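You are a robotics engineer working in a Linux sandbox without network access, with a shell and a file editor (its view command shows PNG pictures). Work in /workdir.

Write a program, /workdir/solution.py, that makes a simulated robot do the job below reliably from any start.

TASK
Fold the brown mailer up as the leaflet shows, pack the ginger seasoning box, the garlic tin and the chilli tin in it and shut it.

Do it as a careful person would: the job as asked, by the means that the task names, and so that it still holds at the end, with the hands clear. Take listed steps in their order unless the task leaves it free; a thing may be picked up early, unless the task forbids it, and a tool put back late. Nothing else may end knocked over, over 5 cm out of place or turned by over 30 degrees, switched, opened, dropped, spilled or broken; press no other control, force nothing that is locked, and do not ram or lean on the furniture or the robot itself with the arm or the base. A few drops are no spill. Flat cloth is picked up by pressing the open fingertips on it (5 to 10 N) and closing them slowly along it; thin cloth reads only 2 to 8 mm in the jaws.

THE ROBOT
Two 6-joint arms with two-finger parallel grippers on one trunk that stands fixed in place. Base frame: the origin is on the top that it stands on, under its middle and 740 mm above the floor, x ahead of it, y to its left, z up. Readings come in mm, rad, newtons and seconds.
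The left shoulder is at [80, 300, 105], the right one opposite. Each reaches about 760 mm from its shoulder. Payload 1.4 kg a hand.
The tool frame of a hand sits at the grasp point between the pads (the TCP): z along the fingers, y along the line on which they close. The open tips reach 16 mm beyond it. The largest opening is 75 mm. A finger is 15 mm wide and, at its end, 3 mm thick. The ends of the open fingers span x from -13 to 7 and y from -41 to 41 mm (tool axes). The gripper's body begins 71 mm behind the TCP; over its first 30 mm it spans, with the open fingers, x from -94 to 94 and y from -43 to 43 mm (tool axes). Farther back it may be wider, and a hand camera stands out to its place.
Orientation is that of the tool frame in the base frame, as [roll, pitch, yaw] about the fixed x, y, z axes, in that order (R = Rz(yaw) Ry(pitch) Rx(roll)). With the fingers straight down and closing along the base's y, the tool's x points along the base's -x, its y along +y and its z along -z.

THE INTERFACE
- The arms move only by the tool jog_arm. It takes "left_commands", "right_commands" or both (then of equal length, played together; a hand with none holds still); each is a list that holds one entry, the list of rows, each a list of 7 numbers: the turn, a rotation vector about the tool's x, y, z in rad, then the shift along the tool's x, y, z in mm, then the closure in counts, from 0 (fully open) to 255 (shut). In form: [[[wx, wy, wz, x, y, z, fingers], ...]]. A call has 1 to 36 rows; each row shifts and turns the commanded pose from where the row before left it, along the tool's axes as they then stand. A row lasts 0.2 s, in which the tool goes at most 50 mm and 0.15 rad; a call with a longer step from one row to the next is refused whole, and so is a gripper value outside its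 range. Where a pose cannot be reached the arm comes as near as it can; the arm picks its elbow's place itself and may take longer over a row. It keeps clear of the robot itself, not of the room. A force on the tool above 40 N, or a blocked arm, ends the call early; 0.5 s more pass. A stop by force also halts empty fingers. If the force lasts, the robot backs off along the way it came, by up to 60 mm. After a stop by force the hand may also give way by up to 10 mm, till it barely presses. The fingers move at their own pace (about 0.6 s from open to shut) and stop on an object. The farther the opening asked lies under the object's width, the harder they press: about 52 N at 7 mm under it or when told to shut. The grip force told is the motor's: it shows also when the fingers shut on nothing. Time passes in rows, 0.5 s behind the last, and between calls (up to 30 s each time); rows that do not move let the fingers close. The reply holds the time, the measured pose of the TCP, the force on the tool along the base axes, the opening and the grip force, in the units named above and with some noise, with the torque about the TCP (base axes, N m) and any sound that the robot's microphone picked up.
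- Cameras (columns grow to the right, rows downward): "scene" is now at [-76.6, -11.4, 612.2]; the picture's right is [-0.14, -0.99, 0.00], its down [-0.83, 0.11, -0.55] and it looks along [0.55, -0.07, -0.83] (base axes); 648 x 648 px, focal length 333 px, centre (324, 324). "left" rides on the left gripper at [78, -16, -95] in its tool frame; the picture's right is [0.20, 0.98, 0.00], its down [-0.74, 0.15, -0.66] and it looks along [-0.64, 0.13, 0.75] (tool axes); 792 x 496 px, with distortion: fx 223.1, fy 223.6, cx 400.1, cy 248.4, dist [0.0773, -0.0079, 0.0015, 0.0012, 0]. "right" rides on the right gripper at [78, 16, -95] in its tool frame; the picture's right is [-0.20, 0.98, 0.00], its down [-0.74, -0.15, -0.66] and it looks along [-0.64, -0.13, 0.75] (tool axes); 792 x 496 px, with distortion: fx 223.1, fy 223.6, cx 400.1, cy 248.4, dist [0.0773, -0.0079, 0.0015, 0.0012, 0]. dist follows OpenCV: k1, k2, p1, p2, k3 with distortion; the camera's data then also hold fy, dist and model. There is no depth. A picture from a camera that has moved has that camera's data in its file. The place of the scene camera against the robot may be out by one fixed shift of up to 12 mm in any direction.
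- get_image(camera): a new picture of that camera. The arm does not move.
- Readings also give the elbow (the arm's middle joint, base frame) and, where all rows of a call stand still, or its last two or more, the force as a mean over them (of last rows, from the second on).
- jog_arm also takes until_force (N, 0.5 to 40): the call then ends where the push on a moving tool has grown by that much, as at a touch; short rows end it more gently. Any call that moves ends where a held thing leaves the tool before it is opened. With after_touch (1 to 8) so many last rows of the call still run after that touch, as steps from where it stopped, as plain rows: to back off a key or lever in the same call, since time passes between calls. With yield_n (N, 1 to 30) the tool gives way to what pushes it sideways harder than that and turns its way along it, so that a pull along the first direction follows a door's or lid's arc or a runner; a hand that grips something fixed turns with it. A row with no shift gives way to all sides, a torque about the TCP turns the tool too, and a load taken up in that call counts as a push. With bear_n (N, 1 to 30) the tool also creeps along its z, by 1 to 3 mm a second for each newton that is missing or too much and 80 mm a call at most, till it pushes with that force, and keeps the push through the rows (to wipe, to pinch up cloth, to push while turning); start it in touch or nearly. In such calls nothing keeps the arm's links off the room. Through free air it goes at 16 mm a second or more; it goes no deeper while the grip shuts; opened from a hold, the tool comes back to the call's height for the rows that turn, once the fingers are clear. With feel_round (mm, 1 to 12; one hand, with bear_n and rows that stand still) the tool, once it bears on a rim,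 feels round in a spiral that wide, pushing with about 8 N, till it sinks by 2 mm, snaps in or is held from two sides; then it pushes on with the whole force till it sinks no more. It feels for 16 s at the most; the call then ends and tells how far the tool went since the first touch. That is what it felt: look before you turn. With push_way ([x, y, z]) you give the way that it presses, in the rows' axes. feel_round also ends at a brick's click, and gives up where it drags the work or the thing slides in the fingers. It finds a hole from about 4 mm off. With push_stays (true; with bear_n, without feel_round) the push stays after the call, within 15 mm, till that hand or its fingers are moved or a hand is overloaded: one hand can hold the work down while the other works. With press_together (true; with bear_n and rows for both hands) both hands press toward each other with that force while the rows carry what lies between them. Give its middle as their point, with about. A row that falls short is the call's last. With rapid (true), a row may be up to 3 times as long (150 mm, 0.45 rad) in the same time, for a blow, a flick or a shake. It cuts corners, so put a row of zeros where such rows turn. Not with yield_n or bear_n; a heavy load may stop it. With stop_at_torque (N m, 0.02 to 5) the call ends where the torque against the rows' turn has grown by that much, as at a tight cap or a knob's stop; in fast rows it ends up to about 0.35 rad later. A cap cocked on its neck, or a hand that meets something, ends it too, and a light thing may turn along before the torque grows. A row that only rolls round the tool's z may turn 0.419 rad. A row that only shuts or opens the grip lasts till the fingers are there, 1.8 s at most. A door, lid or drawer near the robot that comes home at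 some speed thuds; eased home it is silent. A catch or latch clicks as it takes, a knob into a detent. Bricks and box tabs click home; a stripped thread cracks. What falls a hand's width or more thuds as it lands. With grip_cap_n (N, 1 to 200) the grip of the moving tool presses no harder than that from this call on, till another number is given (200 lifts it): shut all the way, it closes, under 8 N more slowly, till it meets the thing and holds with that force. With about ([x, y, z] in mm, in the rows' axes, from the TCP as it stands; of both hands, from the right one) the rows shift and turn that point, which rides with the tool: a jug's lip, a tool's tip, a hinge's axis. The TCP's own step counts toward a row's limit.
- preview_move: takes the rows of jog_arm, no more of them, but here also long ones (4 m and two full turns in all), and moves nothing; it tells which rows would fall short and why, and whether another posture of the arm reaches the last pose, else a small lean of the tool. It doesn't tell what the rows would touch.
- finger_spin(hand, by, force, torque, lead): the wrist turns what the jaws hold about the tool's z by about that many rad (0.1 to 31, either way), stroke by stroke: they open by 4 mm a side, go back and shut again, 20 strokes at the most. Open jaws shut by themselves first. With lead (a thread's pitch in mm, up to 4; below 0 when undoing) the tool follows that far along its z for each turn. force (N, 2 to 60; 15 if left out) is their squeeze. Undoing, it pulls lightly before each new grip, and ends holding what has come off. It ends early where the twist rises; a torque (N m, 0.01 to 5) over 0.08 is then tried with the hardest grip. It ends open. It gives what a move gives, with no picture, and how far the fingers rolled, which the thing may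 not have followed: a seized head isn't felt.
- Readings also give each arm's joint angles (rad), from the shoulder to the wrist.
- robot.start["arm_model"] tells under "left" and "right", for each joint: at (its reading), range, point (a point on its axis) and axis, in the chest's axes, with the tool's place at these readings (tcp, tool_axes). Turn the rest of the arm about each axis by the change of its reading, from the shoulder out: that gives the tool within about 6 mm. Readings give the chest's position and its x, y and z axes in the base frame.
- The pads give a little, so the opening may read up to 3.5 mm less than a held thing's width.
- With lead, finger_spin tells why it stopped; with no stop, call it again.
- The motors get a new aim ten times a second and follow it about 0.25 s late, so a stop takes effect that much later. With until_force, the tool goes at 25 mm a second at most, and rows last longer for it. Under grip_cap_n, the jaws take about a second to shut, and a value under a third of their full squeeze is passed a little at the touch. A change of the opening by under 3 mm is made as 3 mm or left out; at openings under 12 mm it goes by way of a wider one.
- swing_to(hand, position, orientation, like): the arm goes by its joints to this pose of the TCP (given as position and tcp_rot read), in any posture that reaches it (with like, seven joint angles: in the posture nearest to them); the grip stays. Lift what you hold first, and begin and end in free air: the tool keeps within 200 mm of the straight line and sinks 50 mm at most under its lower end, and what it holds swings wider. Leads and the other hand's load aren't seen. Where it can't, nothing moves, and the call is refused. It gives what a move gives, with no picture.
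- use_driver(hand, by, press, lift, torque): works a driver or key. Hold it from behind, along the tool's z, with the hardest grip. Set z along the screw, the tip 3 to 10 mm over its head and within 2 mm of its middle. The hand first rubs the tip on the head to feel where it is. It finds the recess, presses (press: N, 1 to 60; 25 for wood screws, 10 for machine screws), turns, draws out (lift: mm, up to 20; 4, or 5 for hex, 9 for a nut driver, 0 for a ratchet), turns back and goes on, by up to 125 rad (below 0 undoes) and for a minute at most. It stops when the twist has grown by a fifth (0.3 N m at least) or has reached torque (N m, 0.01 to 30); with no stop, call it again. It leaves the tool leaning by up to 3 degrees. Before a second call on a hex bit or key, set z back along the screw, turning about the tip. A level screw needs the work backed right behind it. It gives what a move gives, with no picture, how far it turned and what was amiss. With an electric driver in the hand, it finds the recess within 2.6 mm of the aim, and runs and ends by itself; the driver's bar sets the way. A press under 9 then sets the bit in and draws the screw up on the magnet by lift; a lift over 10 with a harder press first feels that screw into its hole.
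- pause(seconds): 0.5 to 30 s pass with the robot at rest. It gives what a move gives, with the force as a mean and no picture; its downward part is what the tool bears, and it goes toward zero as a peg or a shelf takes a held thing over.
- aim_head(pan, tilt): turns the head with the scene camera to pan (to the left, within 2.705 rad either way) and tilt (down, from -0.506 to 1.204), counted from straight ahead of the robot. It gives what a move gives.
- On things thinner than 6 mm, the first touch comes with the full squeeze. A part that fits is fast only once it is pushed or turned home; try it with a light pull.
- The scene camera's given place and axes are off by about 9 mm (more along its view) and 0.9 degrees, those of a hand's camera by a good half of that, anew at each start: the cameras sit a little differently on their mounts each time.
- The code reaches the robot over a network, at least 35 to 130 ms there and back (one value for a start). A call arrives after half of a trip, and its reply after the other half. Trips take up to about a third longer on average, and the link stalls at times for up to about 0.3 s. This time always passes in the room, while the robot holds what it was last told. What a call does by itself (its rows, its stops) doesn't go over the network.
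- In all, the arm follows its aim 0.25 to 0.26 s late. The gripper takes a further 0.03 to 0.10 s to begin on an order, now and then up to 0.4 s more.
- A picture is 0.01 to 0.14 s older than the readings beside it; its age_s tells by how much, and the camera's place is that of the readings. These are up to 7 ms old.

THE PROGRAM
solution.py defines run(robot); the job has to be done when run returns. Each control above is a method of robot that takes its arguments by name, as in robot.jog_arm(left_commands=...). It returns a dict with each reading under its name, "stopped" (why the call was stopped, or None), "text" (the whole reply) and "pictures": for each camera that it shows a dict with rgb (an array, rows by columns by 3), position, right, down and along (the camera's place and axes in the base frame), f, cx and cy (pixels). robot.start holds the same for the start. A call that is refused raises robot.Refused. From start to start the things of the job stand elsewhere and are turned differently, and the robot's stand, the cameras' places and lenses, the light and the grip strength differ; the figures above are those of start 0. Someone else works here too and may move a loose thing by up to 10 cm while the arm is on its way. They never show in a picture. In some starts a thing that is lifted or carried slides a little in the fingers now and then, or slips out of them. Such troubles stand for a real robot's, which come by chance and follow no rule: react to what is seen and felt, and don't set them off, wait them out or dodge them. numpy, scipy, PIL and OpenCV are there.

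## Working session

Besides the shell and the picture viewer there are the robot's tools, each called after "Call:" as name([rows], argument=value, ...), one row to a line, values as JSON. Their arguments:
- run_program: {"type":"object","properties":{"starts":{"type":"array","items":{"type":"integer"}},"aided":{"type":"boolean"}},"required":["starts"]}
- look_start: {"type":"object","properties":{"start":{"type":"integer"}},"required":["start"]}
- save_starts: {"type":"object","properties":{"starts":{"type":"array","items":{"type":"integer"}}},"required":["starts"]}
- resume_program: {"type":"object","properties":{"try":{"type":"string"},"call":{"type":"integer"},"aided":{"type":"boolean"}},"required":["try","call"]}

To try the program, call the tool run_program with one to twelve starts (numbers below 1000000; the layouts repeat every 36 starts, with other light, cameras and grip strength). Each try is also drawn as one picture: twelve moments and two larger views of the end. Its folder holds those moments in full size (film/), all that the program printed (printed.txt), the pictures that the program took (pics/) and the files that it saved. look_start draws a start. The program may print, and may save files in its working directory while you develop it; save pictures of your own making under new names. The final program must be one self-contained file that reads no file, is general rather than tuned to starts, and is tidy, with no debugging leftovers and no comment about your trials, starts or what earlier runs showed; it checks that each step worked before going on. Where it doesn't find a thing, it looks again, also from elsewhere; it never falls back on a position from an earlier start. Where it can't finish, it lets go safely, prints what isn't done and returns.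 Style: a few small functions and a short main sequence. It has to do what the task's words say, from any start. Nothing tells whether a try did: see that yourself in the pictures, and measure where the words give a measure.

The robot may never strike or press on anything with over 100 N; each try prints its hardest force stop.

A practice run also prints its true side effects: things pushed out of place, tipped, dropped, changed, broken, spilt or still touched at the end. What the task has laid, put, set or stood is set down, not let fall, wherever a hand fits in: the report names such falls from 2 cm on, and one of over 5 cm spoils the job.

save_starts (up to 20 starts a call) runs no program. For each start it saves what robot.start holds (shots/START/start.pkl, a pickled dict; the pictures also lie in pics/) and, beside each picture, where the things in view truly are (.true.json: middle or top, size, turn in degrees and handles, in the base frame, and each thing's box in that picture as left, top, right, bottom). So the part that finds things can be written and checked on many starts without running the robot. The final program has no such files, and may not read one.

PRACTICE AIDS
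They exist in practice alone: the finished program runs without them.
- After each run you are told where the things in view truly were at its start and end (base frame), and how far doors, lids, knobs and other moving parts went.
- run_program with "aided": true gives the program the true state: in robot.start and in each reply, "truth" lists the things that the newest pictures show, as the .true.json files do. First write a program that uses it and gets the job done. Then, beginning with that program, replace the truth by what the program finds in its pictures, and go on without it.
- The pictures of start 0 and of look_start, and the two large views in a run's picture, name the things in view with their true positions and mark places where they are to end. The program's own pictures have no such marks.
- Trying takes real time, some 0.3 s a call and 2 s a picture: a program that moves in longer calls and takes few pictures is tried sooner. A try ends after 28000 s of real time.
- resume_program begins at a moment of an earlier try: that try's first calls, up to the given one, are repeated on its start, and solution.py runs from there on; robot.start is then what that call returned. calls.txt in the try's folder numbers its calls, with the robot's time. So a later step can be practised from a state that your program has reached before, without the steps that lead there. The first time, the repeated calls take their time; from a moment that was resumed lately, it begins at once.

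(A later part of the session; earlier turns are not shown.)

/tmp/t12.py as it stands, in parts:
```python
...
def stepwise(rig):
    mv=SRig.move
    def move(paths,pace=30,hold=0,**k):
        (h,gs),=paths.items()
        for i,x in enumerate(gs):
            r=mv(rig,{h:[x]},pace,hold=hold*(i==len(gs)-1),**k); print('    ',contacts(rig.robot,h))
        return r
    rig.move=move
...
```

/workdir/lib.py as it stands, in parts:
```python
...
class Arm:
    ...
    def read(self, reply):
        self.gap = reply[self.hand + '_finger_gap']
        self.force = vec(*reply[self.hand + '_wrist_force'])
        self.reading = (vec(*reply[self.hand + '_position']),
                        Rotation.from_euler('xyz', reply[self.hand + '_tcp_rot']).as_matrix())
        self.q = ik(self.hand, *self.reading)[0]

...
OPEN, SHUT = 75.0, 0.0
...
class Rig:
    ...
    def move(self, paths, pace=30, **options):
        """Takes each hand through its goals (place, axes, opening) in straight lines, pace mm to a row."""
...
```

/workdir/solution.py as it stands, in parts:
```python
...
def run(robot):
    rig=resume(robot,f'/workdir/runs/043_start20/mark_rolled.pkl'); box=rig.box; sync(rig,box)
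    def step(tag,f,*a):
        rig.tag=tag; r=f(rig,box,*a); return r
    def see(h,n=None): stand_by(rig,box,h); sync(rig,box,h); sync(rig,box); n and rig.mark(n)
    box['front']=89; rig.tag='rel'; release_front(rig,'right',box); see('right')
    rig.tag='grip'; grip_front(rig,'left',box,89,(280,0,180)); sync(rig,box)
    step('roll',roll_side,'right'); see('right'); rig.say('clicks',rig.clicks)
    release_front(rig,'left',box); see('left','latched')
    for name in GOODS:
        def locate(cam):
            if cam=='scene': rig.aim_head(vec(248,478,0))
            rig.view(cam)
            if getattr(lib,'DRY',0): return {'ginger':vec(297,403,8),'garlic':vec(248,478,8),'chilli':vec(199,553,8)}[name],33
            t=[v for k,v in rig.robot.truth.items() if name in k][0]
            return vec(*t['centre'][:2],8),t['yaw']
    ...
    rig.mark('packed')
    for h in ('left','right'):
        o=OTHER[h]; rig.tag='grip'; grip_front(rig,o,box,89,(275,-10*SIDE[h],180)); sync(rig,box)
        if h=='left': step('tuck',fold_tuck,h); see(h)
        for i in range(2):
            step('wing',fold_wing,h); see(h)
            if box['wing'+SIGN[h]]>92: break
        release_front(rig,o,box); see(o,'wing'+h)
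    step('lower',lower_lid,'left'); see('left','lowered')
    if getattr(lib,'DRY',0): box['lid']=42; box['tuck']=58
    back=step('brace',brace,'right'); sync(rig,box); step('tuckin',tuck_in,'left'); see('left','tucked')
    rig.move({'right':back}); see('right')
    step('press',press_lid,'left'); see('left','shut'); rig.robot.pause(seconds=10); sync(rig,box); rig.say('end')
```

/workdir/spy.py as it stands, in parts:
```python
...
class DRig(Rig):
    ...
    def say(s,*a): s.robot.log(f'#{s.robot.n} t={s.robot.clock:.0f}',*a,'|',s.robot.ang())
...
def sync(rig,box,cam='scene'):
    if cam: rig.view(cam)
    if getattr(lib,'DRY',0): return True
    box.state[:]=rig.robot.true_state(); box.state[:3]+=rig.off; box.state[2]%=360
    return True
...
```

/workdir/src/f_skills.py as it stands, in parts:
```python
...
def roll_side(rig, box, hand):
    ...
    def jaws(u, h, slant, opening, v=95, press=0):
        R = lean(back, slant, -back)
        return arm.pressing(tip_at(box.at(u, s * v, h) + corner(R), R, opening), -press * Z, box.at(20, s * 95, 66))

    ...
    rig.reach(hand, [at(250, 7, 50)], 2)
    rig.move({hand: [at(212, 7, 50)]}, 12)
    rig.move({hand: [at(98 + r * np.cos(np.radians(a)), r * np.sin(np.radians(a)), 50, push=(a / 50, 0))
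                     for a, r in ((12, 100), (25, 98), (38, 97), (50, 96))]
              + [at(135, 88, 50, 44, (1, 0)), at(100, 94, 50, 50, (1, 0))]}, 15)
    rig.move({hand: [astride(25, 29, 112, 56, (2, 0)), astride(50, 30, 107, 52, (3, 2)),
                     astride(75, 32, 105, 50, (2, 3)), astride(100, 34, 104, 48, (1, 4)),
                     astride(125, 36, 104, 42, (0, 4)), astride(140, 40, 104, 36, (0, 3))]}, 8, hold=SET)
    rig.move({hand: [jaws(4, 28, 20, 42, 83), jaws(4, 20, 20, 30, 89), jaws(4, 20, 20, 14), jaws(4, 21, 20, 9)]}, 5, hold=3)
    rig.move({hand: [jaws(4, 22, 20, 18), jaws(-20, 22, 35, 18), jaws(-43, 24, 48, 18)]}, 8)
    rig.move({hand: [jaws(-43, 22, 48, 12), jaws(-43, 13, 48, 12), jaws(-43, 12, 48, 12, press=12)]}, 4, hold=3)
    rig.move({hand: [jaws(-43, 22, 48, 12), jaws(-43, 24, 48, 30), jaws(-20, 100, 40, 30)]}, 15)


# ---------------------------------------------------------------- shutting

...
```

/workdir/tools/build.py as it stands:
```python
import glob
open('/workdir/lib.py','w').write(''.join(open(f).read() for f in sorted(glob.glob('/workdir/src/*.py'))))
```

```bash
cd /workdir; cat tools/lg.sh; sed 's/ fe[+-][=?][-0-9]*//g; s/ be[+-][=?][-0-9]*//g; s/ ou-[=?]90//; s/ to-[=?]\(90\|89\)//; s/ in-[=?]90//' runs/044_start20/log.txt | cut -c1-230 | head -60
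```

```text
#!/bin/bash
# lg.sh RUN [from line] [drop regex]
cut -c1-260 /workdir/runs/$(printf %03d $((10#$1)))_start${4:-*}/log.txt | sed -E "s/ (${3:-wi})[+-]?[=?][-0-9]*//g" | awk "NR>=${2:-1}" | cut -c1-190
#257 rel R(254,-51,129) e(2,2,-1) F(1,0,0) g39  | T(302,6,2)185 fr=89 ba=88 li=-10 in+?10 wi-=-12
#258 rel R(265,-265,155) e(0,-2,1) F(0,-1,-2) g74  | T(302,6,2)185 fr?89 ba?88 li?-10 in+=10 wi-=-12
#261 grip L(240,52,129) e(-1,1,-1) F(0,0,1) g40  | T(302,6,2)185 fr=89 ba=88 li=-10 in+=10 wi-=-12
#262 grip L(239,51,39) e(-2,0,-1) F(0,0,1) g40  | T(302,6,2)185 fr=89 ba=88 li=-10 in+?10 wi-=-12
#263 grip L(239,51,39) e(-2,0,-1) F(-1,0,4) g2  | T(300,6,2)186 fr=89 ba=88 li=-9 in+?10 wi-=-12
#264 grip L(223,52,40) e(0,0,0) F(1,-1,0) g2  | T(281,2,2)181 fr=89 ba=88 li=-9 in+=10 wi-=-12
#265 grip L(223,54,37) e(7,-13,9) F(1,2,16) g2  | T(280,2,2)180 fr=89 ba=88 li=-9 in+=10 wi-=-12
#267 roll R(279,-251,70) e(-1,-2,0) F(0,0,2) g0  | T(280,2,2)180 fr=89 ba=88 li?-9 in+=10 wi-=-12
#268 roll R(279,-251,8) e(-1,-1,1) F(0,0,1) g0  | T(280,2,2)180 fr=89 ba=88 li?-9 in+=10 wi-=-12
#269 roll R(277,-215,6) e(-2,-3,-1) F(1,-3,0) g0  | T(280,2,2)180 fr=89 ba=88 li?-9 to+=3 in+=16 wi-?-12
#270 roll R(275,-117,75) e(-3,-2,0) F(2,-3,0) g50  | T(280,4,2)181 fr=89 ba?88 li?-9 ou+=80 to+=7 in+=20 wi-?-12
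#273 roll R(278,-81,37) e(2,8,1) F(0,1,3) g32  | T(285,9,2)184 fr=89 ba?88 li?-9 ou+=90 to+=99 in+=45 wi-?-12
#275 roll R(278,-90,26) e(0,4,2) F(0,1,4) g9  | T(284,8,2)183 fr=89 ba?88 li?-9 ou+=90 to+=69 in+=111 wi-?-12
#276 roll R(320,-87,26) e(-4,6,-3) F(0,3,1) g18  | T(284,7,2)183 fr=89 ba?88 li?-9 ou+=89 to+=74 in+=98 wi-?-12
#278 roll R(323,-91,13) e(10,12,11) F(-3,-2,20) g12  | T(286,6,2)183 fr=88 ba?88 li?-9 ou+=90 to+=70 in+=109 wi-?-12
#279 roll R(303,-92,105) e(1,2,1) F(0,0,-2) g30  | T(284,5,2)182 fr=88 ba?88 li?-9 ou+=90 to+=70 in+=109 wi+=-2 wi-?-12
#280 roll R(242,-268,155) e(-1,0,0) F(1,0,-1) g74  | T(284,5,2)182 fr=88 ba=89 li=-10 ou+?90 to+?70 in+=109 wi+?-2 wi-=-12
#282 t=622 clicks 0 | T(284,5,2)182 fr=88 ba=89 li=-10 ou+?90 to+?70 in+=109 wi+?-2 wi-=-12
#283 roll L(227,50,129) e(2,-3,-1) F(0,1,-1) g40  | T(284,5,2)182 fr=88 ba=89 li=-10 ou+?90 to+=70 in+?109 wi+?-2 wi-=-12
#284 roll L(247,272,155) e(0,0,1) F(0,0,-1) g75  | T(284,5,2)182 fr?88 ba?89 li?-10 ou+=90 to+=70 in+=109 wi-=-12
#286 t=628 MARK latched | T(284,5,2)182 fr?88 ba?89 li=-10 ou+=90 to+=70 in+=109 wi-=-12
#290 pick L(295,403,84) e(-1,1,0) F(0,0,0) g75  | T(284,5,2)182 fr=88 ba?89 li=-10 ou+=90 to+=70 in+=109 wi-=-12
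#293 pick L(296,403,84) e(-1,1,0) F(0,0,2) g75  | T(284,5,2)182 fr=88 ba?89 li=-10 ou+=90 to+=70 in+=109 wi-=-12
#294 pick L(295,403,37) e(-1,1,0) F(-1,1,0) g75  | T(284,5,2)182 fr?88 ba?89 li=-10 ou+=90 to+=70 in+=109 wi-=-12
#295 pick L(296,403,36) e(0,1,0) F(-1,-1,0) g75  | T(284,5,2)182 fr?88 ba?89 li=-10 ou+=90 to+=70 in+=109 wi-=-12
#296 pick L(296,403,36) e(-1,1,-1) F(1,0,0) g75  | T(284,5,2)182 fr?88 ba?89 li=-10 ou+=90 to+=70 in+=109 wi-=-12
#297 pick L(297,402,36) e(0,0,-1) F(0,0,-1) g75  | T(284,5,2)182 fr?88 ba?89 li=-10 ou+=90 to+=70 in+=109 wi-=-12
#298 pick L(296,402,15) e(0,0,1) F(0,0,1) g75  | T(284,5,2)182 fr?88 ba?89 li=-10 ou+=90 to+=70 in+=109 wi-=-12
#299 pick L(297,402,15) e(0,0,1) F(0,0,1) g47  | T(284,5,2)182 fr?88 ba?89 li=-10 ou+=90 to+=70 in+=109 wi-=-12
#300 pick L(299,403,44) e(2,1,2) F(-1,0,-1) g47  | T(284,5,2)182 fr?88 ba?89 li=-10 ou+=90 to+=70 in+=109 wi-=-12
#302 put L(271,177,44) e(-3,-1,0) F(0,0,0) g47  | T(284,5,2)182 fr=88 ba=89 li=-10 ou+=90 to+=70 in+=109 wi-=-12
#303 put L(277,1,88) e(-4,-2,0) F(-1,2,-2) g47  | T(284,5,2)182 fr=88 ba=89 li=-10 ou+=90 to+=70 in+=109 wi-?-12
#304 put L(278,3,64) e(-3,0,0) F(0,-1,0) g47  | T(284,5,2)182 fr=88 ba=89 li=-10 ou+=90 to+=70 in+=109 wi-=-12
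#305 put L(281,4,63) e(0,1,-2) F(-1,2,0) g47  | T(284,5,2)182 fr=88 ba=89 li=-10 ou+=90 to+=70 in+=109 wi-=-12
#306 put L(280,6,11) e(-1,3,2) F(-2,1,12) g47  | T(284,5,2)182 fr=88 ba=89 li=-10 ou+=90 to+=70 in+=109 wi-=-12
#307 put L(281,4,10) e(0,1,0) F(0,-1,2) g55  | T(284,5,2)182 fr=88 ba=89 li=-10 ou+=90 to+=70 in+=109 wi-=-12
#308 put L(284,1,95) e(3,-3,0) F(1,1,0) g55  | T(284,5,2)182 fr=88 ba=89 li=-10 ou+=90 to+=70 in+=109 wi-?-12
#310 put L(248,273,155) e(1,1,1) F(-1,0,-2) g75  | T(284,5,2)182 fr?88 ba?89 li?-10 ou+=90 to+=70 in+=109 wi-=-12
#312 t=663 ginger True True [([284.0, 7.0, 12.0], 3.0, 0)] | T(284,5,2)182 fr?88 ba?89 li=-10 ou+=90 to+=70 in+=109 wi-=-12
#316 pick L(246,478,85) e(-1,2,1) F(0,0,2) g75  | T(284,5,2)182 fr=88 ba=89 li=-10 ou+=90 to+=70 in+=109 wi-=-12
#319 pick L(246,478,84) e(-1,2,0) F(1,0,0) g75  | T(284,5,2)182 fr=88 ba=89 li=-10 ou+=90 to+=70 in+=109 wi-=-12
#320 pick L(245,478,37) e(-2,2,1) F(0,0,0) g75  | T(284,5,2)182 fr=88 ba=89 li=-10 ou+=90 to+=70 in+=109 wi-?-12
#321 pick L(247,477,36) e(0,1,0) F(-1,1,1) g75  | T(284,5,2)182 fr=88 ba=89 li=-10 ou+=90 to+=70 in+=109 wi-?-12
#322 pick L(247,476,14) e(0,0,0) F(0,0,0) g75  | T(284,5,2)182 fr=88 ba=89 li=-10 ou+=90 to+=70 in+=109 wi-?-12
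#323 pick L(246,476,13) e(-1,0,-1) F(0,0,0) g49  | T(284,5,2)182 fr=88 ba=89 li=-10 ou+=90 to+=70 in+=109 wi-?-12
#324 pick L(249,478,43) e(1,2,1) F(1,0,-1) g49  | T(284,5,2)182 fr=88 ba=89 li=-10 ou+=90 to+=70 in+=109 wi-?-12
#326 put L(277,181,44) e(0,-1,0) F(-1,0,-1) g49  | T(284,5,2)182 fr=88 ba=89 li=-10 ou+=90 to+=70 in+=109 wi-=-12
#327 put L(286,-47,84) e(-1,-3,-2) F(-1,3,-1) g49  | T(284,5,2)182 fr=88 ba=89 li=-10 ou+=90 to+=70 in+=109 wi-?-12
#328 put L(285,-44,61) e(-2,0,-3) F(0,-1,0) g49  | T(284,5,2)182 fr=88 ba=89 li=-10 ou+=90 to+=70 in+=109 wi-?-12
#329 put L(287,-44,61) e(0,1,-3) F(1,-3,1) g49  | T(284,5,2)182 fr=88 ba=89 li=-10 ou+=90 to+=70 in+=109 wi-?-12
#330 put L(288,-45,64) e(1,-1,0) F(1,-3,1) g49  | T(284,5,2)182 fr=88 ba=89 li=-10 ou+=90 to+=70 in+=109 wi-?-12
#331 put L(288,-45,13) e(1,-1,4) F(0,0,1) g49  | T(284,5,2)182 fr=88 ba=89 li=-10 ou+=90 to+=70 in+=109 wi-=-12
#332 put L(288,-45,12) e(1,-1,3) F(-2,1,0) g57  | T(284,5,2)182 fr=88 ba=89 li=-10 ou+=90 to+=70 in+=109 wi-=-12
#333 put L(290,-48,97) e(2,-3,3) F(-1,1,-1) g57  | T(284,5,2)182 fr=88 ba=89 li=-10 ou+=90 to+=70 in+=109 wi-?-12
#335 put L(248,270,155) e(1,-1,1) F(-1,1,0) g75  | T(284,5,2)182 fr?88 ba?89 li?-10 ou+=90 to+=70 in+=109 wi-=-12
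#337 t=703 garlic True True [([287.0, -48.0, 12.0], -96.0, 0)] | T(284,5,2)182 fr?88 ba?89 li=-10 ou+=90 to+=70 in+=109 wi-=-12
#341 pick L(198,551,87) e(0,0,3) F(0,1,0) g75  | T(284,5,2)182 fr=88 ba=89 li=-10 ou+=90 to+=70 in+=109 wi-?-12
#344 pick L(198,551,87) e(0,0,3) F(0,0,1) g75  | T(284,5,2)182 fr=88 ba=89 li=-10 ou+=90 to+=70 in+=109 wi-?-12
#345 pick L(198,551,38) e(0,0,2) F(0,0,1) g75  | T(284,5,2)182 fr=88 ba=89 li=-10 ou+=90 to+=70 in+=109 wi-?-12
#346 pick L(197,551,36) e(-1,0,0) F(0,0,0) g75  | T(284,5,2)182 fr=88 ba=89 li=-10 ou+=90 to+=70 in+=109 wi-?-12
```

View /workdir/runs/044_start20/film.png

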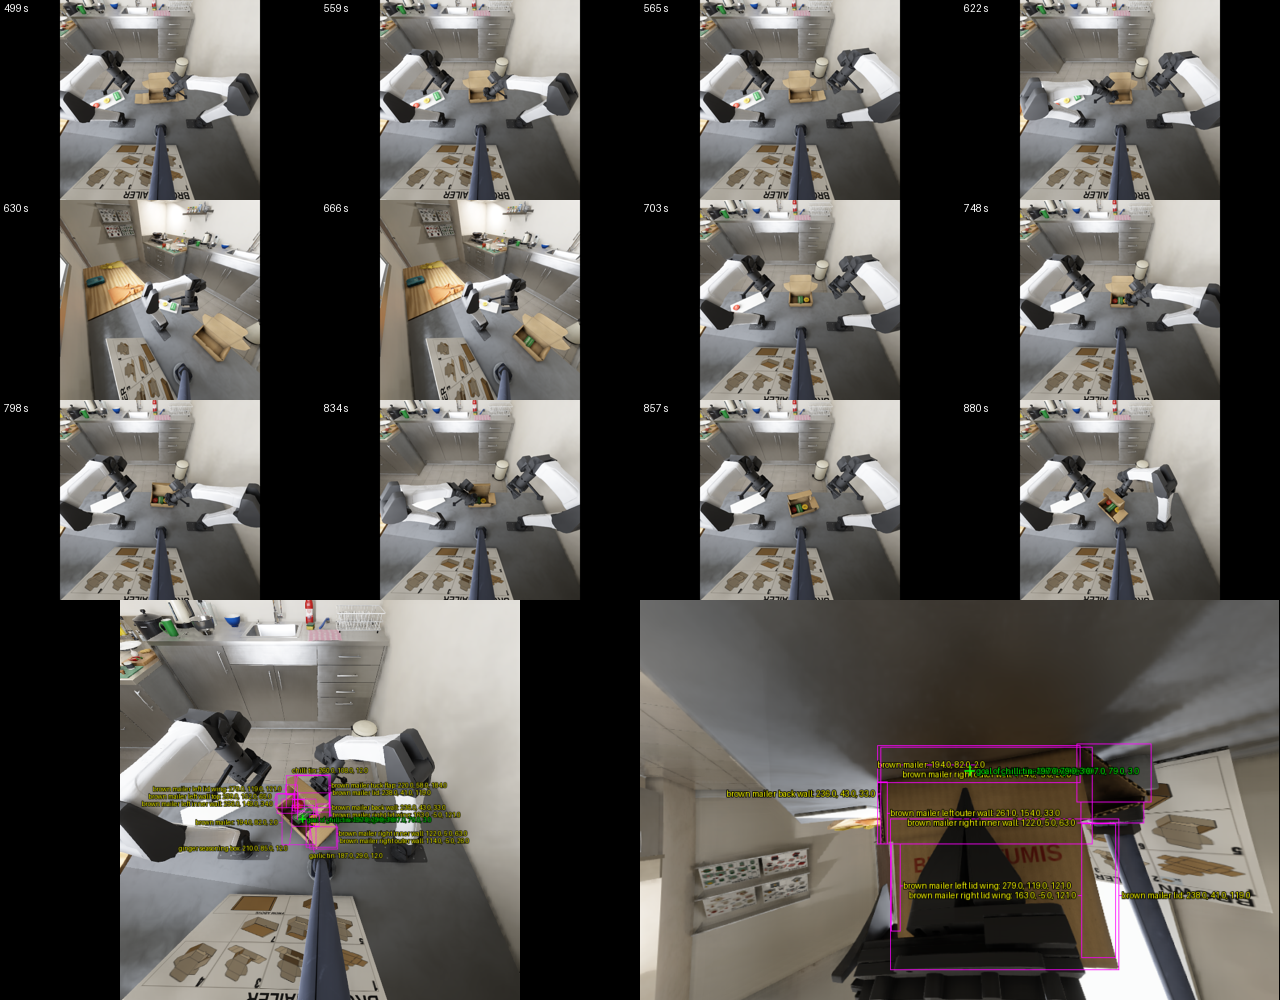

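```bash
cd /workdir; sed 's/ fe[+-][=?][-0-9]*//g; s/ be[+-][=?][-0-9]*//g; s/ ou-[=?]90//; s/ to-[=?]\(90\|89\)//; s/ in-[=?]90//; s/ fr[=?]8[89]//; s/ ba[=?]8[89]//' runs/044_start20/log.txt | cut -c1-200 | tail -n +66 | grep -v ' pick \| put '
```

```text
#360 t=738 chilli True True [([281.0, 57.0, 12.0], -115.0, 0)] | T(284,5,2)182 li=-10 ou+=90 to+=70 in+=108 wi-=-12
#360 t=738 MARK packed | T(284,5,2)182 li=-10 ou+=90 to+=70 in+=108 wi-=-12
#361 grip R(228,-51,128) e(-2,0,-2) F(-1,-1,0) g40  | T(284,5,2)182 li=-10 ou+=90 to+=70 in+=108 wi-=-12
#362 grip R(228,-52,39) e(-2,-1,0) F(1,0,1) g40  | T(284,5,2)182 li=-10 ou+=90 to+=70 in+=108 wi-=-12
#363 grip R(228,-52,39) e(-1,-1,-1) F(0,0,4) g2  | T(282,5,2)182 li=-10 ou+=84 to+=60 in+=69 wi-=-12
#364 grip R(218,-63,39) e(0,-1,-1) F(2,2,1) g2  | T(274,-8,2)180 li=-10 ou+=84 to+=60 in+=69 wi-=-12
#365 grip R(217,-64,37) e(6,12,9) F(-2,-4,13) g2  | T(274,-8,2)180 li=-10 ou+=84 to+=60 in+=69 wi-=-12
#368 tuck L(363,118,209) e(2,-1,-1) F(-1,-1,-2) g50  | T(274,-8,2)180 li=-10 ou+=84 to+=60 in+=69 wi-=-12
#369 tuck L(358,49,198) e(-1,0,0) F(3,1,1) g2  | T(274,-8,2)180 li=-8 tu=-3 ou+=84 to+=60 in+=69 wi-=-12
#371 tuck L(348,49,162) e(-2,-1,2) F(-2,1,3) g2  | T(275,-8,2)179 ba=87 li=-16 tu=121 ou+=84 to+=60 in+=69 wi-=-12
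#372 tuck L(324,119,195) e(4,1,3) F(0,0,-1) g40  | T(275,-8,2)179 ba=87 li=-6 tu=71 ou+=84 to+=60 in+=69 wi-=-12
#373 tuck L(243,258,154) e(1,0,0) F(0,1,0) g75  | T(275,-8,2)179 ba=87 li=-6 tu=71 ou+=84 to+=60 in+=69 wi-?-12
#377 wing L(375,169,110) e(1,1,-1) F(-1,0,0) g0  | T(275,-8,2)179 ba=87 li=-6 tu?71 ou+=84 to+=60 in+=69 wi-=-12
#379 wing L(342,42,113) e(2,3,-2) F(0,7,1) g13  | T(280,-12,2)176 ba=91 li=-8 tu=72 ou+=84 to+=60 in+=69 wi-=163
#380 wing L(319,148,118) e(1,0,-1) F(-3,-1,-1) g68  | T(279,-11,2)177 ba=91 li=-7 tu?72 ou+=84 to+=60 in+=69 wi-=96
#381 wing L(243,258,155) e(1,-1,1) F(0,1,-1) g75  | T(279,-11,2)177 ba=91 li=-7 tu=64 ou+=84 to+=60 in+=69 wi-?96
#384 wing R(223,-60,130) e(2,2,-1) F(0,-1,-1) g40  | T(295,-8,2)181 ba=91 li=-6 tu=64 ou+=51 to+=56 in+=61 wi-=96
#385 wing R(243,-281,155) e(1,-1,0) F(0,-1,-1) g74  | T(295,-8,2)181 ba?91 li=-6 tu=64 ou+=51 to+=56 in+=61 wi-=96
#387 t=804 MARK wingleft | T(295,-8,2)181 ba?91 li?-6 tu=64 ou+=51 to+=56 in+=61 wi-=96
#388 grip L(235,41,127) e(-2,0,-3) F(0,0,0) g40  | T(295,-8,2)181 ba=91 li=-6 tu=64 ou+?51 to+=56 in+=61 wi-=96
#389 grip L(235,41,39) e(-1,0,0) F(0,0,1) g40  | T(295,-8,2)181 ba=91 li=-6 tu=64 ou+?51 to+=56 in+=61 wi-=96
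#390 grip L(236,42,39) e(-1,1,-1) F(-2,1,0) g2  | T(294,-8,2)182 ba=91 li=-6 tu=64 ou+?51 to+=56 in+=61 wi-=96
#391 grip L(217,63,39) e(0,1,-1) F(1,-2,1) g2  | T(273,12,2)180 ba=91 li=-6 tu=64 ou+=51 to+?56 in+=61 wi-=96
#392 grip L(216,64,37) e(6,-13,9) F(-2,4,13) g2  | T(273,12,2)180 ba=91 li=-6 tu=64 ou+=51 to+?56 in+=61 wi-=96
#395 wing R(366,-168,112) e(1,-2,-1) F(-2,1,1) g0  | T(273,12,2)180 ba=91 li=-6 tu?64 ou+=51 to+=56 in+=61 wi-=96
#397 wing R(334,-42,112) e(4,-4,-4) F(0,-6,1) g11  | T(277,16,2)183 ba=91 li=-3 tu=66 ou+=51 to+=57 in+=62 wi+=166 wi-?96
#398 wing R(308,-148,117) e(1,-1,-1) F(-3,1,0) g68  | T(277,15,2)183 ba=91 li?-3 tu?66 ou+=51 to+=57 in+=62 wi+=98 wi-=96
#399 wing R(242,-258,155) e(0,-1,1) F(0,-1,-1) g75  | T(277,15,2)182 ba=91 li=-3 tu=62 ou+?51 to+?57 in+=62 wi+=98 wi-=96
#402 wing L(221,58,131) e(2,-5,1) F(-1,0,-1) g40  | T(275,15,2)182 ba=91 li=-3 tu=62 ou+?51 to+=57 in+=62 wi+=98 wi-=96
#403 wing L(243,281,154) e(1,-1,0) F(-2,0,-2) g75  | T(275,15,2)182 ba?91 li?-3 tu=62 ou+=51 to+=57 in+=62 wi+=98 wi-=96
#405 t=840 MARK wingright | T(275,15,2)182 ba?91 li?-3 tu?62 ou+=51 to+=57 in+=62 wi+=98 wi-=96
#407 lower L(363,36,222) e(1,-2,0) F(-2,2,-1) g0  | T(275,15,2)182 ba=91 li=-3 tu=62 ou+=51 to+=57 in+=62 wi+=98 wi-=96
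#409 lower L(246,28,105) e(-1,-4,13) F(-2,7,28) g0  | T(207,2,2)198 ba=91 li=14 tu=72 ou+?51 to+?57 in+=75 wi+=98 wi-=96
#410 lower L(287,31,191) e(2,-2,0) F(-1,2,-1) g0  | T(205,1,2)197 ba=91 li=2 tu=71 ou+=52 to+=51 in+=68 wi+=97 wi-=96
#411 lower L(242,281,155) e(0,0,1) F(0,0,0) g75  | T(205,1,2)197 ba?91 li?2 tu?71 ou+=52 to+=51 in+=68 wi+=97 wi-=96
#413 t=857 MARK lowered | T(205,1,2)197 ba?91 li?2 tu=71 ou+=52 to+=51 in+=68 wi+=97 wi-=96
#414 brace R(315,13,55) e(1,-1,-1) F(-3,-2,0) g0  | T(205,1,2)197 ba=91 li=2 tu=71 ou+=52 to+=51 in+=68 wi+=97 wi-=96
#415 brace R(265,17,33) e(0,-2,-2) F(3,2,0) g0  | T(185,-2,2)192 ba=91 li=4 tu?71 ou+=52 to+?51 in+=67 wi+=97 wi-=95
   TEXT ['left hand would fall short: row 2, 3, 4, 5, 6, 7, 8, 9, 10, 11 (row 2: the arm would meet the other arm; short by 9.0 mm and 0.0 rad; another posture ']
#419 tuckin L(234,6,237) e(0,-1,-1) F(-1,2,-2) g75  | T(185,-2,2)192 ba=91 li=4 tu=71 ou+=52 to+?51 in+=67 wi+=97 wi-=95
#420 tuckin L(233,8,198) e(0,0,-1) F(0,-2,2) g75  | T(185,-2,2)192 ba=91 li=4 tu=71 ou+=52 to+?51 in+=67 wi+=97 wi-=95
#421 tuckin L(234,-9,113) e(45,-5,31) F(-5,14,32) g75  | T(198,-9,2)188 ba=91 li=9 tu=125 ou+=52 to+?51 in+=68 wi+=95 wi-=95
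#422 tuckin L(157,-14,159) e(2,-4,0) F(0,2,-2) g75  | T(144,-14,2)189 ba=91 li=3 tu=74 ou+?52 to+?51 in+=67 wi+=95 wi-=95
#423 tuckin L(243,263,155) e(1,-2,1) F(1,0,1) g75  | T(194,82,2)137 tu=71 ou+=52 to+?51 in+=66 wi+=95 wi-=95
#425 t=879 MARK tucked | T(194,82,2)137 tu=71 ou+=52 to+?51 in+=66 wi+=95 wi-=95
```

```bash
cd /workdir; cat runs/041_start20/solution.py | tail -22; tools/lg.sh 41 1 'wi|fe|be' | tail -22; tail -22 runs/043_start20/solution.py;  tools/lg.sh 43 1 'wi|fe|be' | tail -22
```

```text
import sys; sys.path.insert(0,'/workdir')
from spy import *
@guarded
def run(robot):
    rig=resume(robot,f'/workdir/runs/039_start20/mark_rolled.pkl'); box=rig.box
    for a in rig.arms.values(): a.forget_aim()
    sync(rig,box)
    hand='right'; s, arm = -SIDE[hand], rig.arms[hand]; out = outward(box, hand); rig.tag='x'
    R=lean(box.way(-1,0,0),20,box.way(1,0,0))
    def top(f,up=0,u=0):
        P=box.at(u,94,68); return arm.pressing(tip_at(P+corner(R)+up*Z,R,SHUT),-f*Z,P)
    tilt_front(rig,'left',box,89)
    rig.swing({hand:top(0,50)},130); rig.reach(hand,[top(0,5)],1.5)
    for f in (4,10,18,26): rig.move({hand:[top(f)]},4,hold=2)
    rig.view('right'); rig.move({hand:[top(0,50)]}); stand_by(rig,box,hand); sync(rig,box); rig.say('pressed')
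    cl=lambda h,o,v=95: tip_at(box.at(0,v,h)+corner(R),R,o)
    rig.swing({hand:cl(110,36)},130); rig.move({hand:[cl(12,36)]},15); rig.move({hand:[cl(12,SHUT)]},5,hold=5); rig.view('scene'); rig.say('squeezed')
    rig.move({hand:[cl(12,36),cl(110,36)]},15); stand_by(rig,box,hand); sync(rig,box); rig.say('free')
    rig.swing({hand:top(0,50)},130); rig.reach(hand,[top(0,5)],1.5)
    for f in (10,26): rig.move({hand:[top(f)]},4,hold=2)
    rig.move({hand:[top(0,50)]}); stand_by(rig,box,hand); sync(rig,box); rig.say('pressed')
    release_front(rig,'left',box); stand_by(rig,box,'left'); sync(rig,box); rig.mark('end')
#229 x R(253,-260,155) e(-1,-1,1) F(1,0,2) g75  | T(292,10,2)188 fr=88 ba=88 li=-6 ou+?90 to+?88 in+=91 in-=11
#230 t=503 pressed | T(292,10,2)188 fr=88 ba=88 li=-6 ou+?90 to+?88 in+=91 in-=11
#231 x R(304,-85,115) e(-3,0,2) F(-1,-2,-1) g36  | T(292,10,2)188 fr=88 ba?88 li=-6 ou+=90 to+=88 in+=91 in-?11
#232 x R(301,-87,16) e(-6,-1,2) F(-1,0,1) g36  | T(292,10,2)188 fr=88 ba=88 li?-6 ou+=90 to+=88 in+=91 in-?11
#233 x R(304,-86,15) e(-3,-1,1) F(-4,-2,2) g8  | T(292,10,2)188 fr=88 ba=88 li?-6 ou+=90 to+=89 in+=92 in-?11
#234 t=511 squeezed | T(292,10,2)188 fr=88 ba=88 li?-6 ou+=90 to+=89 in+=92 in-?11
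#235 x R(308,-84,115) e(0,1,3) F(0,0,-2) g36  | T(292,10,2)188 fr=88 ba?88 li=-6 ou+=90 to+=88 in+=92 in-?11
#236 x R(252,-260,155) e(-2,-1,1) F(1,1,0) g74  | T(292,10,2)188 fr=88 ba=88 li=-6 ou+?90 to+?88 in+=92 in-=11
#237 t=517 free | T(292,10,2)188 fr=88 ba=88 li=-6 ou+?90 to+?88 in+=92 in-=11
#238 x R(303,-83,123) e(-4,1,3) F(-2,-2,-1) g0  | T(292,10,2)188 fr=88 ba?88 li=-6 ou+=90 to+=88 in+=92 in-?11
#239 x R(302,-83,78) e(-5,1,3) F(2,0,0) g0  | T(292,10,2)188 fr=88 ba?88 li=-6 ou+=90 to+=88 in+=92 in-?11
#240 x R(305,-84,75) e(-2,1,0) F(0,0,0) g0  | T(292,10,2)188 fr=88 ba?88 li=-6 ou+=90 to+=88 in+=92 in-?11
#241 x R(308,-84,75) e(1,1,0) F(-1,-2,-1) g0  | T(292,10,2)188 fr=88 ba=88 li=-6 ou+=90 to+=88 in+=92 in-?11
#242 x R(308,-84,75) e(1,1,0) F(0,1,0) g0  | T(292,10,2)188 fr=88 ba=88 li=-6 ou+=90 to+=88 in+=92 in-?11
#243 x R(302,-87,65) e(2,3,3) F(0,0,10) g0  | T(292,10,2)188 fr=88 ba=88 li?-6 ou+=90 to+=88 in+=92 in-?11
#244 x R(298,-88,60) e(10,9,10) F(0,-1,22) g0  | T(292,10,2)188 fr=88 ba=88 li?-6 ou+=90 to+=88 in+=92 in-?11
#245 x R(309,-84,121) e(2,1,0) F(0,0,0) g0  | T(292,10,2)188 fr=88 ba?88 li=-6 ou+=90 to+=88 in+=92 in-?11
#246 x R(254,-260,156) e(-1,-1,1) F(1,1,1) g75  | T(292,10,2)188 fr=88 ba=88 li=-6 ou+?90 to+?88 in+=92 in-=11
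#247 t=532 pressed | T(292,10,2)188 fr=88 ba=88 li=-6 ou+?90 to+?88 in+=92 in-=11
#248 x L(228,46,130) e(0,-5,0) F(1,0,-1) g40  | T(291,10,2)188 fr=88 ba=88 li=-6 ou+?90 to+=87 in+?92 in-?11
#249 x L(255,278,152) e(0,1,-2) F(0,0,-1) g75  | T(291,10,2)188 fr?88 ba?88 li?-6 ou+=90 to+=87 in+=92 in-=11
#250 t=537 MARK end | T(291,10,2)188 fr?88 ba?88 li?-6 ou+=90 to+=87 in+=92 in-=11
        return *at(90, h, 0, 10, (0, press))[:2], opening
    def clamp(u,h,ln,opening,press=0,v=None):
        R=lean(box.way(-1,0,0),ln,box.way(1,0,0)); point=box.at(u,s*(101-opening/2 if v is None else v),h)
        return arm.pressing(tip_at(point+corner(R),R,opening),-press*Z,box.at(20,s*95,66))
    rig.swing({hand: at(250, 70, 50)})
    rig.reach(hand, [at(250, 7, 50)], 2)
    rig.move({hand: [at(212, 7, 50)]}, 12)
    rig.move({hand: [at(98 + r * np.cos(np.radians(a)), r * np.sin(np.radians(a)), 50, push=(a / 50, 0))
                     for a, r in ((12, 100), (25, 98), (38, 97), (50, 96))]
              + [at(135, 88, 50, 44, (1, 0)), at(100, 94, 50, 50, (1, 0))]}, 15)
    for g in [astride(25,29,112,56,(2,0)), astride(50, 30, 107, 52, (3, 2)), astride(75, 32, 105, 50, (2, 3)), astride(100, 34, 104, 48, (1, 4)), astride(125, 36, 104, 42, (0, 4))]: rig.move({hand:[g]},8)
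    rig.move({hand:[astride(140, 40, 104, 36, (0, 3))]},8,hold=SET); rig.view('scene'); rig.mark('astride')
    for g in [at(66, 30, 0, 38), at(80, 24, 0, 22), jaws(23,14)]: rig.move({hand:[g]},5)
    rig.move({hand:[jaws(23,10)]},5,hold=2); rig.say('10')
    rig.move({hand:[jaws(23,0)]},5,hold=1); rig.say('shut')
    rig.move({hand:[jaws(23,14)]},5,hold=2); rig.move({hand:[jaws(23,24)]},5,hold=2); rig.mark('open')
    rig.move({hand: [clamp(-20,22,35,20),clamp(-44,24,48,20)]}, 8)
    rig.move({hand: [clamp(-44,24,48,12)]}, 5,hold=2)
    for h,press in ((18,0),(14,0),(12,6),(12,12),(12,18)):
        rig.move({hand: [clamp(-44,h,48,12,press)]}, 4,hold=2)
    rig.view('scene'); rig.view('right')
    rig.move({hand: [clamp(-44,20,48,12),clamp(-44,22,48,30,0,95),clamp(-20,100,40,30,0,95)]}, 15); stand_by(rig,box,hand); sync(rig,box); rig.mark('rolled')
#236 t=530 MARK astride | T(302,3,2)184 fr=90 ba=87 li?-6 in+?10 ou-=89 to-=98 in-=48
#237 roll L(289,85,34) e(2,-4,1) F(1,-2,2) g36  | T(302,3,2)184 fr=90 ba=87 li?-6 in+?10 ou-=89 to-=98 in-=46
#238 roll L(288,90,29) e(2,-5,3) F(0,-1,7) g21  | T(302,3,2)184 fr=90 ba=87 li?-6 in+?10 ou-=89 to-=97 in-=64
#239 roll L(288,91,30) e(2,-8,4) F(-1,1,10) g17  | T(302,3,2)184 fr=90 ba=87 li?-6 in+?10 ou-=90 to-=83 in-=84
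#240 roll L(287,94,29) e(1,-5,4) F(0,-1,3) g10 STOP stopped in row 3 (left hand): the held thing left the tool;  | T(302,3,2)184 fr=90 ba=86 li?-6 in+?10 ou-=90 to-=76 in-=104
#240 t=536 10 | T(302,3,2)184 fr=90 ba=86 li?-6 in+?10 ou-=90 to-=76 in-=104
#241 roll L(288,97,28) e(1,-2,3) F(1,-2,15) g8  | T(303,4,2)185 fr=90 ba=86 li?-6 in+?10 ou-=90 to-=76 in-=104
#241 t=537 shut | T(303,4,2)185 fr=90 ba=86 li?-6 in+?10 ou-=90 to-=76 in-=104
   TEXT ['heard: click, click']
#242 roll L(286,99,24) e(0,-1,-2) F(1,-2,1) g14  | T(303,4,2)185 fr=89 ba=88 li?-6 in+?10 ou-=90 to-=80 in-=99
#243 roll L(286,100,24) e(0,0,-2) F(1,0,1) g24  | T(303,4,2)185 fr=89 ba=88 li?-6 in+?10 ou-=90 to-=80 in-=99
#243 t=540 MARK open | T(303,4,2)185 fr=89 ba=88 li?-6 in+?10 ou-=90 to-=80 in-=99
#244 roll L(332,102,29) e(-2,1,0) F(1,0,0) g21  | T(303,4,2)185 fr=89 ba=88 li?-6 in+?10 ou-=90 to-=80 in-=99
#245 roll L(334,103,29) e(0,-2,0) F(0,-3,0) g12  | T(303,5,2)185 fr=89 ba=88 li?-6 in+?10 ou-=90 to-=81 in-=99
#246 roll L(335,102,23) e(1,-2,0) F(-2,0,1) g12  | T(303,5,2)185 fr=89 ba=88 li?-6 in+?10 ou-=90 to-=82 in-=98
#247 roll L(335,102,19) e(1,-2,0) F(-1,-2,2) g12  | T(303,5,2)185 fr=89 ba=88 li?-6 in+?10 ou-=90 to-=82 in-=97
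#248 roll L(335,102,17) e(6,-7,7) F(-3,0,15) g12  | T(303,5,2)185 fr=89 ba=88 li?-6 in+?10 ou-=90 to-=89 in-=90
#249 roll L(334,102,16) e(11,-10,12) F(-4,0,22) g12  | T(303,5,2)185 fr=89 ba=88 li?-6 in+?10 ou-=90 to-=90 in-=90
#250 roll L(332,104,11) e(15,-13,14) F(-2,0,23) g12  | T(303,5,2)185 fr=89 ba=88 li?-6 in+?10 ou-=90 to-=90 in-=90
#253 roll L(311,100,106) e(1,-2,1) F(1,2,-1) g30  | T(302,6,2)185 fr=89 ba?88 li=-10 in+?10 ou-=90 to-=90 in-=90
#254 roll L(264,274,155) e(0,0,1) F(-1,0,-1) g75  | T(302,6,2)185 fr=89 ba=88 li=-10 in+=10 ou-?90 to-=90 in-=90
#255 t=559 MARK rolled | T(302,6,2)185 fr=89 ba=88 li=-10 in+=10 ou-?90 to-?90 in-=90
```

```bash
cd /workdir; cat runs/039_start20/solution.py | tail -16 | cut -c1-260; tools/lg.sh 39 1 'wi|fe|be' | tail -19;  tools/lg.sh 41 1 'wi|fe|be' | head -16
```

```text
        point = box.at(4, s * v, h)
        goal = tip_at(point + corner(R), R, opening, -np.sign(R[:, 1] @ out))
        return arm.pressing(goal, -push[0] * out - push[1] * Z, point)
    def astride(angle, radius, outer_v, outer_h, push=(0, 0)):
        v, h = 96 - radius * np.sin(np.radians(angle)), 65 + radius * np.cos(np.radians(angle))
        return at(v, h, np.degrees(np.arctan2(h - outer_h, outer_v - v)), np.hypot(outer_v - v, h - outer_h), push)
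    def clamp(u,h,ln,opening,press=0,v=None):
        R=lean(box.way(-1,0,0),ln,box.way(1,0,0)); point=box.at(u,s*(102-opening/2 if v is None else v),h)
        return arm.pressing(tip_at(point+corner(R),R,opening),-press*Z,box.at(30,s*95,66))
    rig.move({hand: [clamp(4,30,20,40),clamp(-12,26,35,30),clamp(-28,22,50,24)]}, 8); rig.view('scene')
    rig.move({hand: [clamp(-28,22,50,11)]}, 5,hold=3); rig.view('scene')
    for h,press in ((17,0),(12,0),(10,8),(8,14),(6,20)):
        rig.move({hand: [clamp(-28,h,50,11,press)]}, 5,hold=2); rig.say(h,press)
    rig.view('scene'); rig.view('right')
    rig.move({hand: [clamp(-28,6,50,0,20,95)]}, 5,hold=4); rig.say('shut')
    rig.move({hand: [clamp(-28,12,50,30,0,95),clamp(-20,100,40,30,0,95)]}, 15); stand_by(rig,box,hand); sync(rig,box); rig.mark('rolled')
#201 roll R(323,-78,23) e(-6,-1,-4) F(0,1,2) g24  | T(287,9,2)188 fr=89 ba=82 li?-4 ou+=89 to+=78 in+=85 in-?11
#203 roll R(326,-82,24) e(-4,1,-3) F(0,-1,0) g12 STOP stopped in row 3 (right hand): the held thing left the tool; | T(288,9,2)188 fr=89 ba=83 li?-4 ou+=90 to+=69 in+=108 in-?11
#205 roll R(331,-84,22) e(0,0,-1) F(0,3,0) g9  | T(290,9,2)188 fr=89 ba=82 li?-4 ou+=90 to+=69 in+=111 in-?11
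#205 t=469 17 0 | T(290,9,2)188 fr=89 ba=82 li?-4 ou+=90 to+=69 in+=111 in-?11
#206 roll R(331,-83,20) e(1,1,2) F(-3,-2,10) g11  | T(290,9,2)188 fr=88 ba=82 li?-4 ou+=90 to+=69 in+=108 in-?11
#206 t=470 12 0 | T(290,9,2)188 fr=88 ba=82 li?-4 ou+=90 to+=69 in+=108 in-?11
#207 roll R(331,-84,15) e(9,7,12) F(-6,-3,25) g11  | T(291,9,2)188 fr=88 ba=82 li?-4 ou+=90 to+=70 in+=108 in-?11
#207 t=472 10 8 | T(291,9,2)188 fr=88 ba=82 li?-4 ou+=90 to+=70 in+=108 in-?11
#208 roll R(332,-83,20) e(18,14,27) F(-8,-4,20) g11 STOP stopped in row 6 (right hand): the force on the tool passed  | T(291,9,2)188 fr=88 ba=82 li?-4 ou+=90 to+=70 in+=109 in-?11
#208 t=474 8 14 | T(291,9,2)188 fr=88 ba=82 li?-4 ou+=90 to+=70 in+=109 in-?11
#209 roll R(333,-82,20) e(25,21,37) F(-8,-5,21) g11 STOP stopped in row 9 (right hand): the force on the tool passed  | T(291,10,2)188 fr=88 ba=82 li?-4 ou+=90 to+=69 in+=109 in-?11
#209 t=476 6 20 | T(291,10,2)188 fr=88 ba=82 li?-4 ou+=90 to+=69 in+=109 in-?11
#212 roll R(333,-82,20) e(26,19,37) F(-6,-4,20) g9 STOP stopped in row 8 (right hand): the force on the tool passed  | T(292,10,2)188 fr=88 ba=82 li?-4 ou+=90 to+?69 in+=108 in-?11
#212 t=479 shut | T(292,10,2)188 fr=88 ba=82 li?-4 ou+=90 to+?69 in+=108 in-?11
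#213 roll R(323,-81,98) e(1,3,-6) F(-1,-1,0) g30  | T(292,10,2)188 fr=88 ba=83 li=-6 ou+=90 to+?69 in+=105 in-?11
#214 roll R(250,-260,151) e(0,0,-4) F(-1,0,-1) g75  | T(292,10,2)188 fr=88 ba=83 li=-6 ou+?90 to+?69 in+=105 in-=11
#215 t=484 MARK rolled | T(292,10,2)188 fr=88 ba=83 li=-6 ou+?90 to+?69 in+=105 in-=11
#217 x L(228,52,36) e(8,-14,9) F(-1,-1,14) g2  | T(292,10,2)188 fr=88 ba=83 li=-6 ou+?90 to+=74 in+=105 in-=11
#218 x R(303,-84,123) e(-4,1,3) F(-1,-2,-2) g0  | T(292,10,2)188 fr=88 ba=83 li=-6 ou+=90 to+=74 in+=105 in-?11
#219 x R(302,-84,78) e(-5,0,2) F(0,0,1) g0  | T(292,10,2)188 fr=88 ba=83 li=-6 ou+=90 to+=74 in+=105 in-?11
#220 x R(306,-84,75) e(-1,0,-1) F(-2,-1,-1) g0  | T(292,10,2)188 fr=88 ba=83 li=-6 ou+=90 to+=74 in+=105 in-?11
#221 x R(308,-83,75) e(1,1,0) F(-1,-2,0) g0  | T(292,10,2)188 fr=88 ba=83 li=-6 ou+=90 to+=74 in+=105 in-?11
#222 x R(309,-84,76) e(2,0,0) F(0,0,0) g0  | T(292,10,2)188 fr=88 ba=83 li=-6 ou+=90 to+=74 in+=105 in-?11
#223 x R(304,-86,68) e(0,0,1) F(0,0,1) g0  | T(292,10,2)188 fr=88 ba=83 li=-6 ou+=90 to+=74 in+=105 in-?11
#224 x R(303,-86,66) e(3,3,4) F(0,0,10) g0  | T(292,10,2)188 fr=88 ba=83 li=-6 ou+=90 to+=77 in+=102 in-?11
   TEXT ['heard: click, click']
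#225 x R(302,-86,65) e(8,8,8) F(0,0,18) g0  | T(292,10,2)188 fr=88 ba=87 li=-6 ou+=90 to+=84 in+=96 in-?11
#226 x R(300,-87,60) e(12,10,9) F(0,0,22) g0  | T(292,10,2)188 fr=88 ba=88 li=-6 ou+=90 to+=90 in+=91 in-?11
#228 x R(309,-82,123) e(2,2,2) F(-1,0,0) g0  | T(292,10,2)188 fr=88 ba?88 li=-6 ou+=90 to+=88 in+=91 in-?11
#229 x R(253,-260,155) e(-1,-1,1) F(1,0,2) g75  | T(292,10,2)188 fr=88 ba=88 li=-6 ou+?90 to+?88 in+=91 in-=11
#230 t=503 pressed | T(292,10,2)188 fr=88 ba=88 li=-6 ou+?90 to+?88 in+=91 in-=11
#231 x R(304,-85,115) e(-3,0,2) F(-1,-2,-1) g36  | T(292,10,2)188 fr=88 ba?88 li=-6 ou+=90 to+=88 in+=91 in-?11
#232 x R(301,-87,16) e(-6,-1,2) F(-1,0,1) g36  | T(292,10,2)188 fr=88 ba=88 li?-6 ou+=90 to+=88 in+=91 in-?11
```

```bash
cd /workdir; python3 - <<'EOF'
s=open('src/f_skills.py').read()
a=s.index("    rig.move({hand: [jaws(4, 28, 20, 42, 83)"); b=s.index("# ---------------------------------------------------------------- shutting")
s=s[:a]+'''    heard = rig.clicks
    rig.move({hand: [jaws(4, 28, 20, 42, 83), jaws(4, 20, 20, 30, 89), jaws(4, 20, 20, 13)]}, 5, hold=2)
    rig.move({hand: [jaws(4, 22, 20, 17), jaws(-20, 22, 35, 17), jaws(-43, 24, 48, 17)]}, 8)
    for _ in range(3):
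        rig.move({hand: [jaws(-43, 22, 48, SHUT)]}, hold=3)
        rig.move({hand: [jaws(-43, 22, 48, SHUT)]}, hold=2, grip_cap_n=9)
        rig.move({hand: [jaws(-43, 14, 48, SHUT), jaws(-43, 13, 48, SHUT, press=12)]}, 4, hold=3)
        rig.move({hand: [jaws(-43, 13, 48, 16, press=12)]}, hold=2, grip_cap_n=200)
        rig.move({hand: [jaws(-43, 24, 48, 16)]}, 8)
        if rig.clicks > heard:
            break
    rig.move({hand: [jaws(-43, 24, 48, 30), jaws(-20, 100, 40, 30)]}, 15)
    return rig.clicks > heard


'''+s[b:]
open('src/f_skills.py','w').write(s)
s=open('solution.py').read()
s=s.replace("step('roll',roll_side,'right'); see('right'); rig.say('clicks',rig.clicks)","ok=step('roll',roll_side,'right'); see('right'); rig.say('clicks',rig.clicks)\n    if not ok and not getattr(lib,'DRY',0): return")
s=s.replace("step('lower',lower_lid,'left'); see('left','lowered')","step('lower',lower_lid,'left'); see('left','lowered')\n    if box['lid']<30 and not getattr(lib,'DRY',0): return")
s=s.replace("back=step('brace',brace,'right'); sync(rig,box); step('tuckin',tuck_in,'left');","back=step('brace',brace,'right'); sync(rig,box); stepwise(rig); step('tuckin',tuck_in,'left'); del rig.move;")
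open('solution.py','w').write(s)
EOF
python3 tools/build.py; python3 tools/dry.py 20 2>&1 | tail -8
```

```text
dry time 375
```

Call:
resume_program(try="043_start20", call=255, aided=true)

```text
start 20: the program ran to its end; ended at 859 s after 160 calls; force stops 0; side effects: none; picture: runs/045_start20/film.png
truly, at the start (base frame, mm): brown mailer middle [246.0, 115.0, 2.0], turned 105.0 degrees; ginger seasoning box middle [297.0, 403.0, 17.0], turned 33.0 degrees; brown mailer inside top [243.0, 114.0, 3.0], turned 105.0 degrees; garlic tin middle [248.0, 478.0, 17.0], turned 33.0 degrees; chilli tin middle [199.0, 553.0, 17.0], turned 33.0 degrees; brown mailer right front ear middle [300.0, 253.0, 2.0], turned to -0.0 degrees (shut 90.0, open 0.0); brown mailer front wall middle [331.0, 137.0, 2.0], turned to 0.0 degrees (shut 90.0, open 0.0); brown mailer right outer wall middle [213.0, 241.0, 2.0], turned to -0.0 degrees (shut 90.0, open 0.0); brown mailer right wall top middle [204.0, 274.0, 2.0], turned to 0.0 degrees (shut 90.0, open 0.0); brown mailer right inner wall middle [196.0, 307.0, 2.0], turned to 0.0 degrees (shut 90.0, open 0.0); white prep board middle [248.0, 478.0, 4.0], turned 33.0 degrees; brown mailer left inner wall middle [297.0, -78.0, 2.0], turned to 0.0 degrees (shut 90.0, open 0.0); brown mailer left wall top middle [288.0, -44.0, 2.0], turned to 0.0 degrees (shut 90.0, open 0.0); brown mailer left front ear middle [361.0, 21.0, 2.0], turned to -0.0 degrees (shut 90.0, open 0.0); brown mailer right back ear middle [132.0, 209.0, 2.0], turned to 0.0 degrees (shut 90.0, open 0.0); brown mailer left outer wall middle [280.0, -11.0, 2.0], turned to -0.0 degrees (shut 90.0, open 0.0)
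truly, at the end (base frame, mm): brown mailer middle [191.0, -1.0, 2.0], turned -65.0 degrees; ginger seasoning box middle [190.0, -1.0, 12.0], turned 26.0 degrees; brown mailer inside top [195.0, 1.0, 3.0], turned -65.0 degrees; garlic tin middle [216.0, -51.0, 12.0], turned -74.0 degrees; chilli tin middle [173.0, 48.0, 12.0], turned -92.0 degrees; brown mailer right lid wing middle [253.0, -66.0, 118.0], turned to 94.0 degrees (shut 90.0, open 0.0); brown mailer right wall top middle [231.0, -87.0, 65.0], turned to 87.2 degrees (shut 90.0, open 0.0); brown mailer left lid wing middle [182.0, 88.0, 118.0], turned to 95.8 degrees (shut 90.0, open 0.0); brown mailer right outer wall middle [232.0, -90.0, 33.0], turned to 89.6 degrees (shut 90.0, open 0.0); brown mailer right inner wall middle [229.0, -84.0, 34.0], turned to 92.1 degrees (shut 90.0, open 0.0); brown mailer left wall top middle [151.0, 86.0, 65.0], turned to 89.4 degrees (shut 90.0, open 0.0); brown mailer left outer wall middle [150.0, 89.0, 33.0], turned to 89.6 degrees (shut 90.0, open 0.0); brown mailer left inner wall middle [153.0, 82.0, 34.0], turned to 90.0 degrees (shut 90.0, open 0.0); white prep board middle [251.0, 480.0, 4.0], turned 34.0 degrees; brown mailer lid middle [238.0, 21.0, 119.0], turned to 2.0 degrees (shut 90.0, open 0.0); brown mailer tuck flap middle [211.0, 8.0, 183.0], turned to 68.8 degrees (shut 90.0, open 0.0)
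truly, parts that move: brown mailer right front ear turns from 90 (shut) to 0 (open) degrees: -0 at the start, -0 to 90 on the way, 89.5 at the end; brown mailer front wall turns from 90 (shut) to 0 (open) degrees: 0 at the start, 0 to 89.9 on the way, 89.6 at the end; brown mailer right outer wall turns from 90 (shut) to 0 (open) degrees: -0 at the start, -0 to 90.4 on the way, 89.6 at the end; brown mailer right wall top turns from 90 (shut) to 0 (open) degrees: 0 at the start, -0.3 to 98.9 on the way, 87.2 at the end; brown mailer right inner wall turns from 90 (shut) to 0 (open) degrees: 0 at the start, 0 to 109.2 on the way, 92.1 at the end; brown mailer left inner wall turns from 90 (shut) to 0 (open) degrees: 0 at the start, 0 to 90 on the way, 90 at the end; brown mailer left wall top turns from 90 (shut) to 0 (open) degrees: 0 at the start, 0 to 89.7 on the way, 89.4 at the end; brown mailer left front ear turns from 90 (shut) to 0 (open) degrees: -0 at the start, -0 to 89.5 on the way, 89.5 at the end
```

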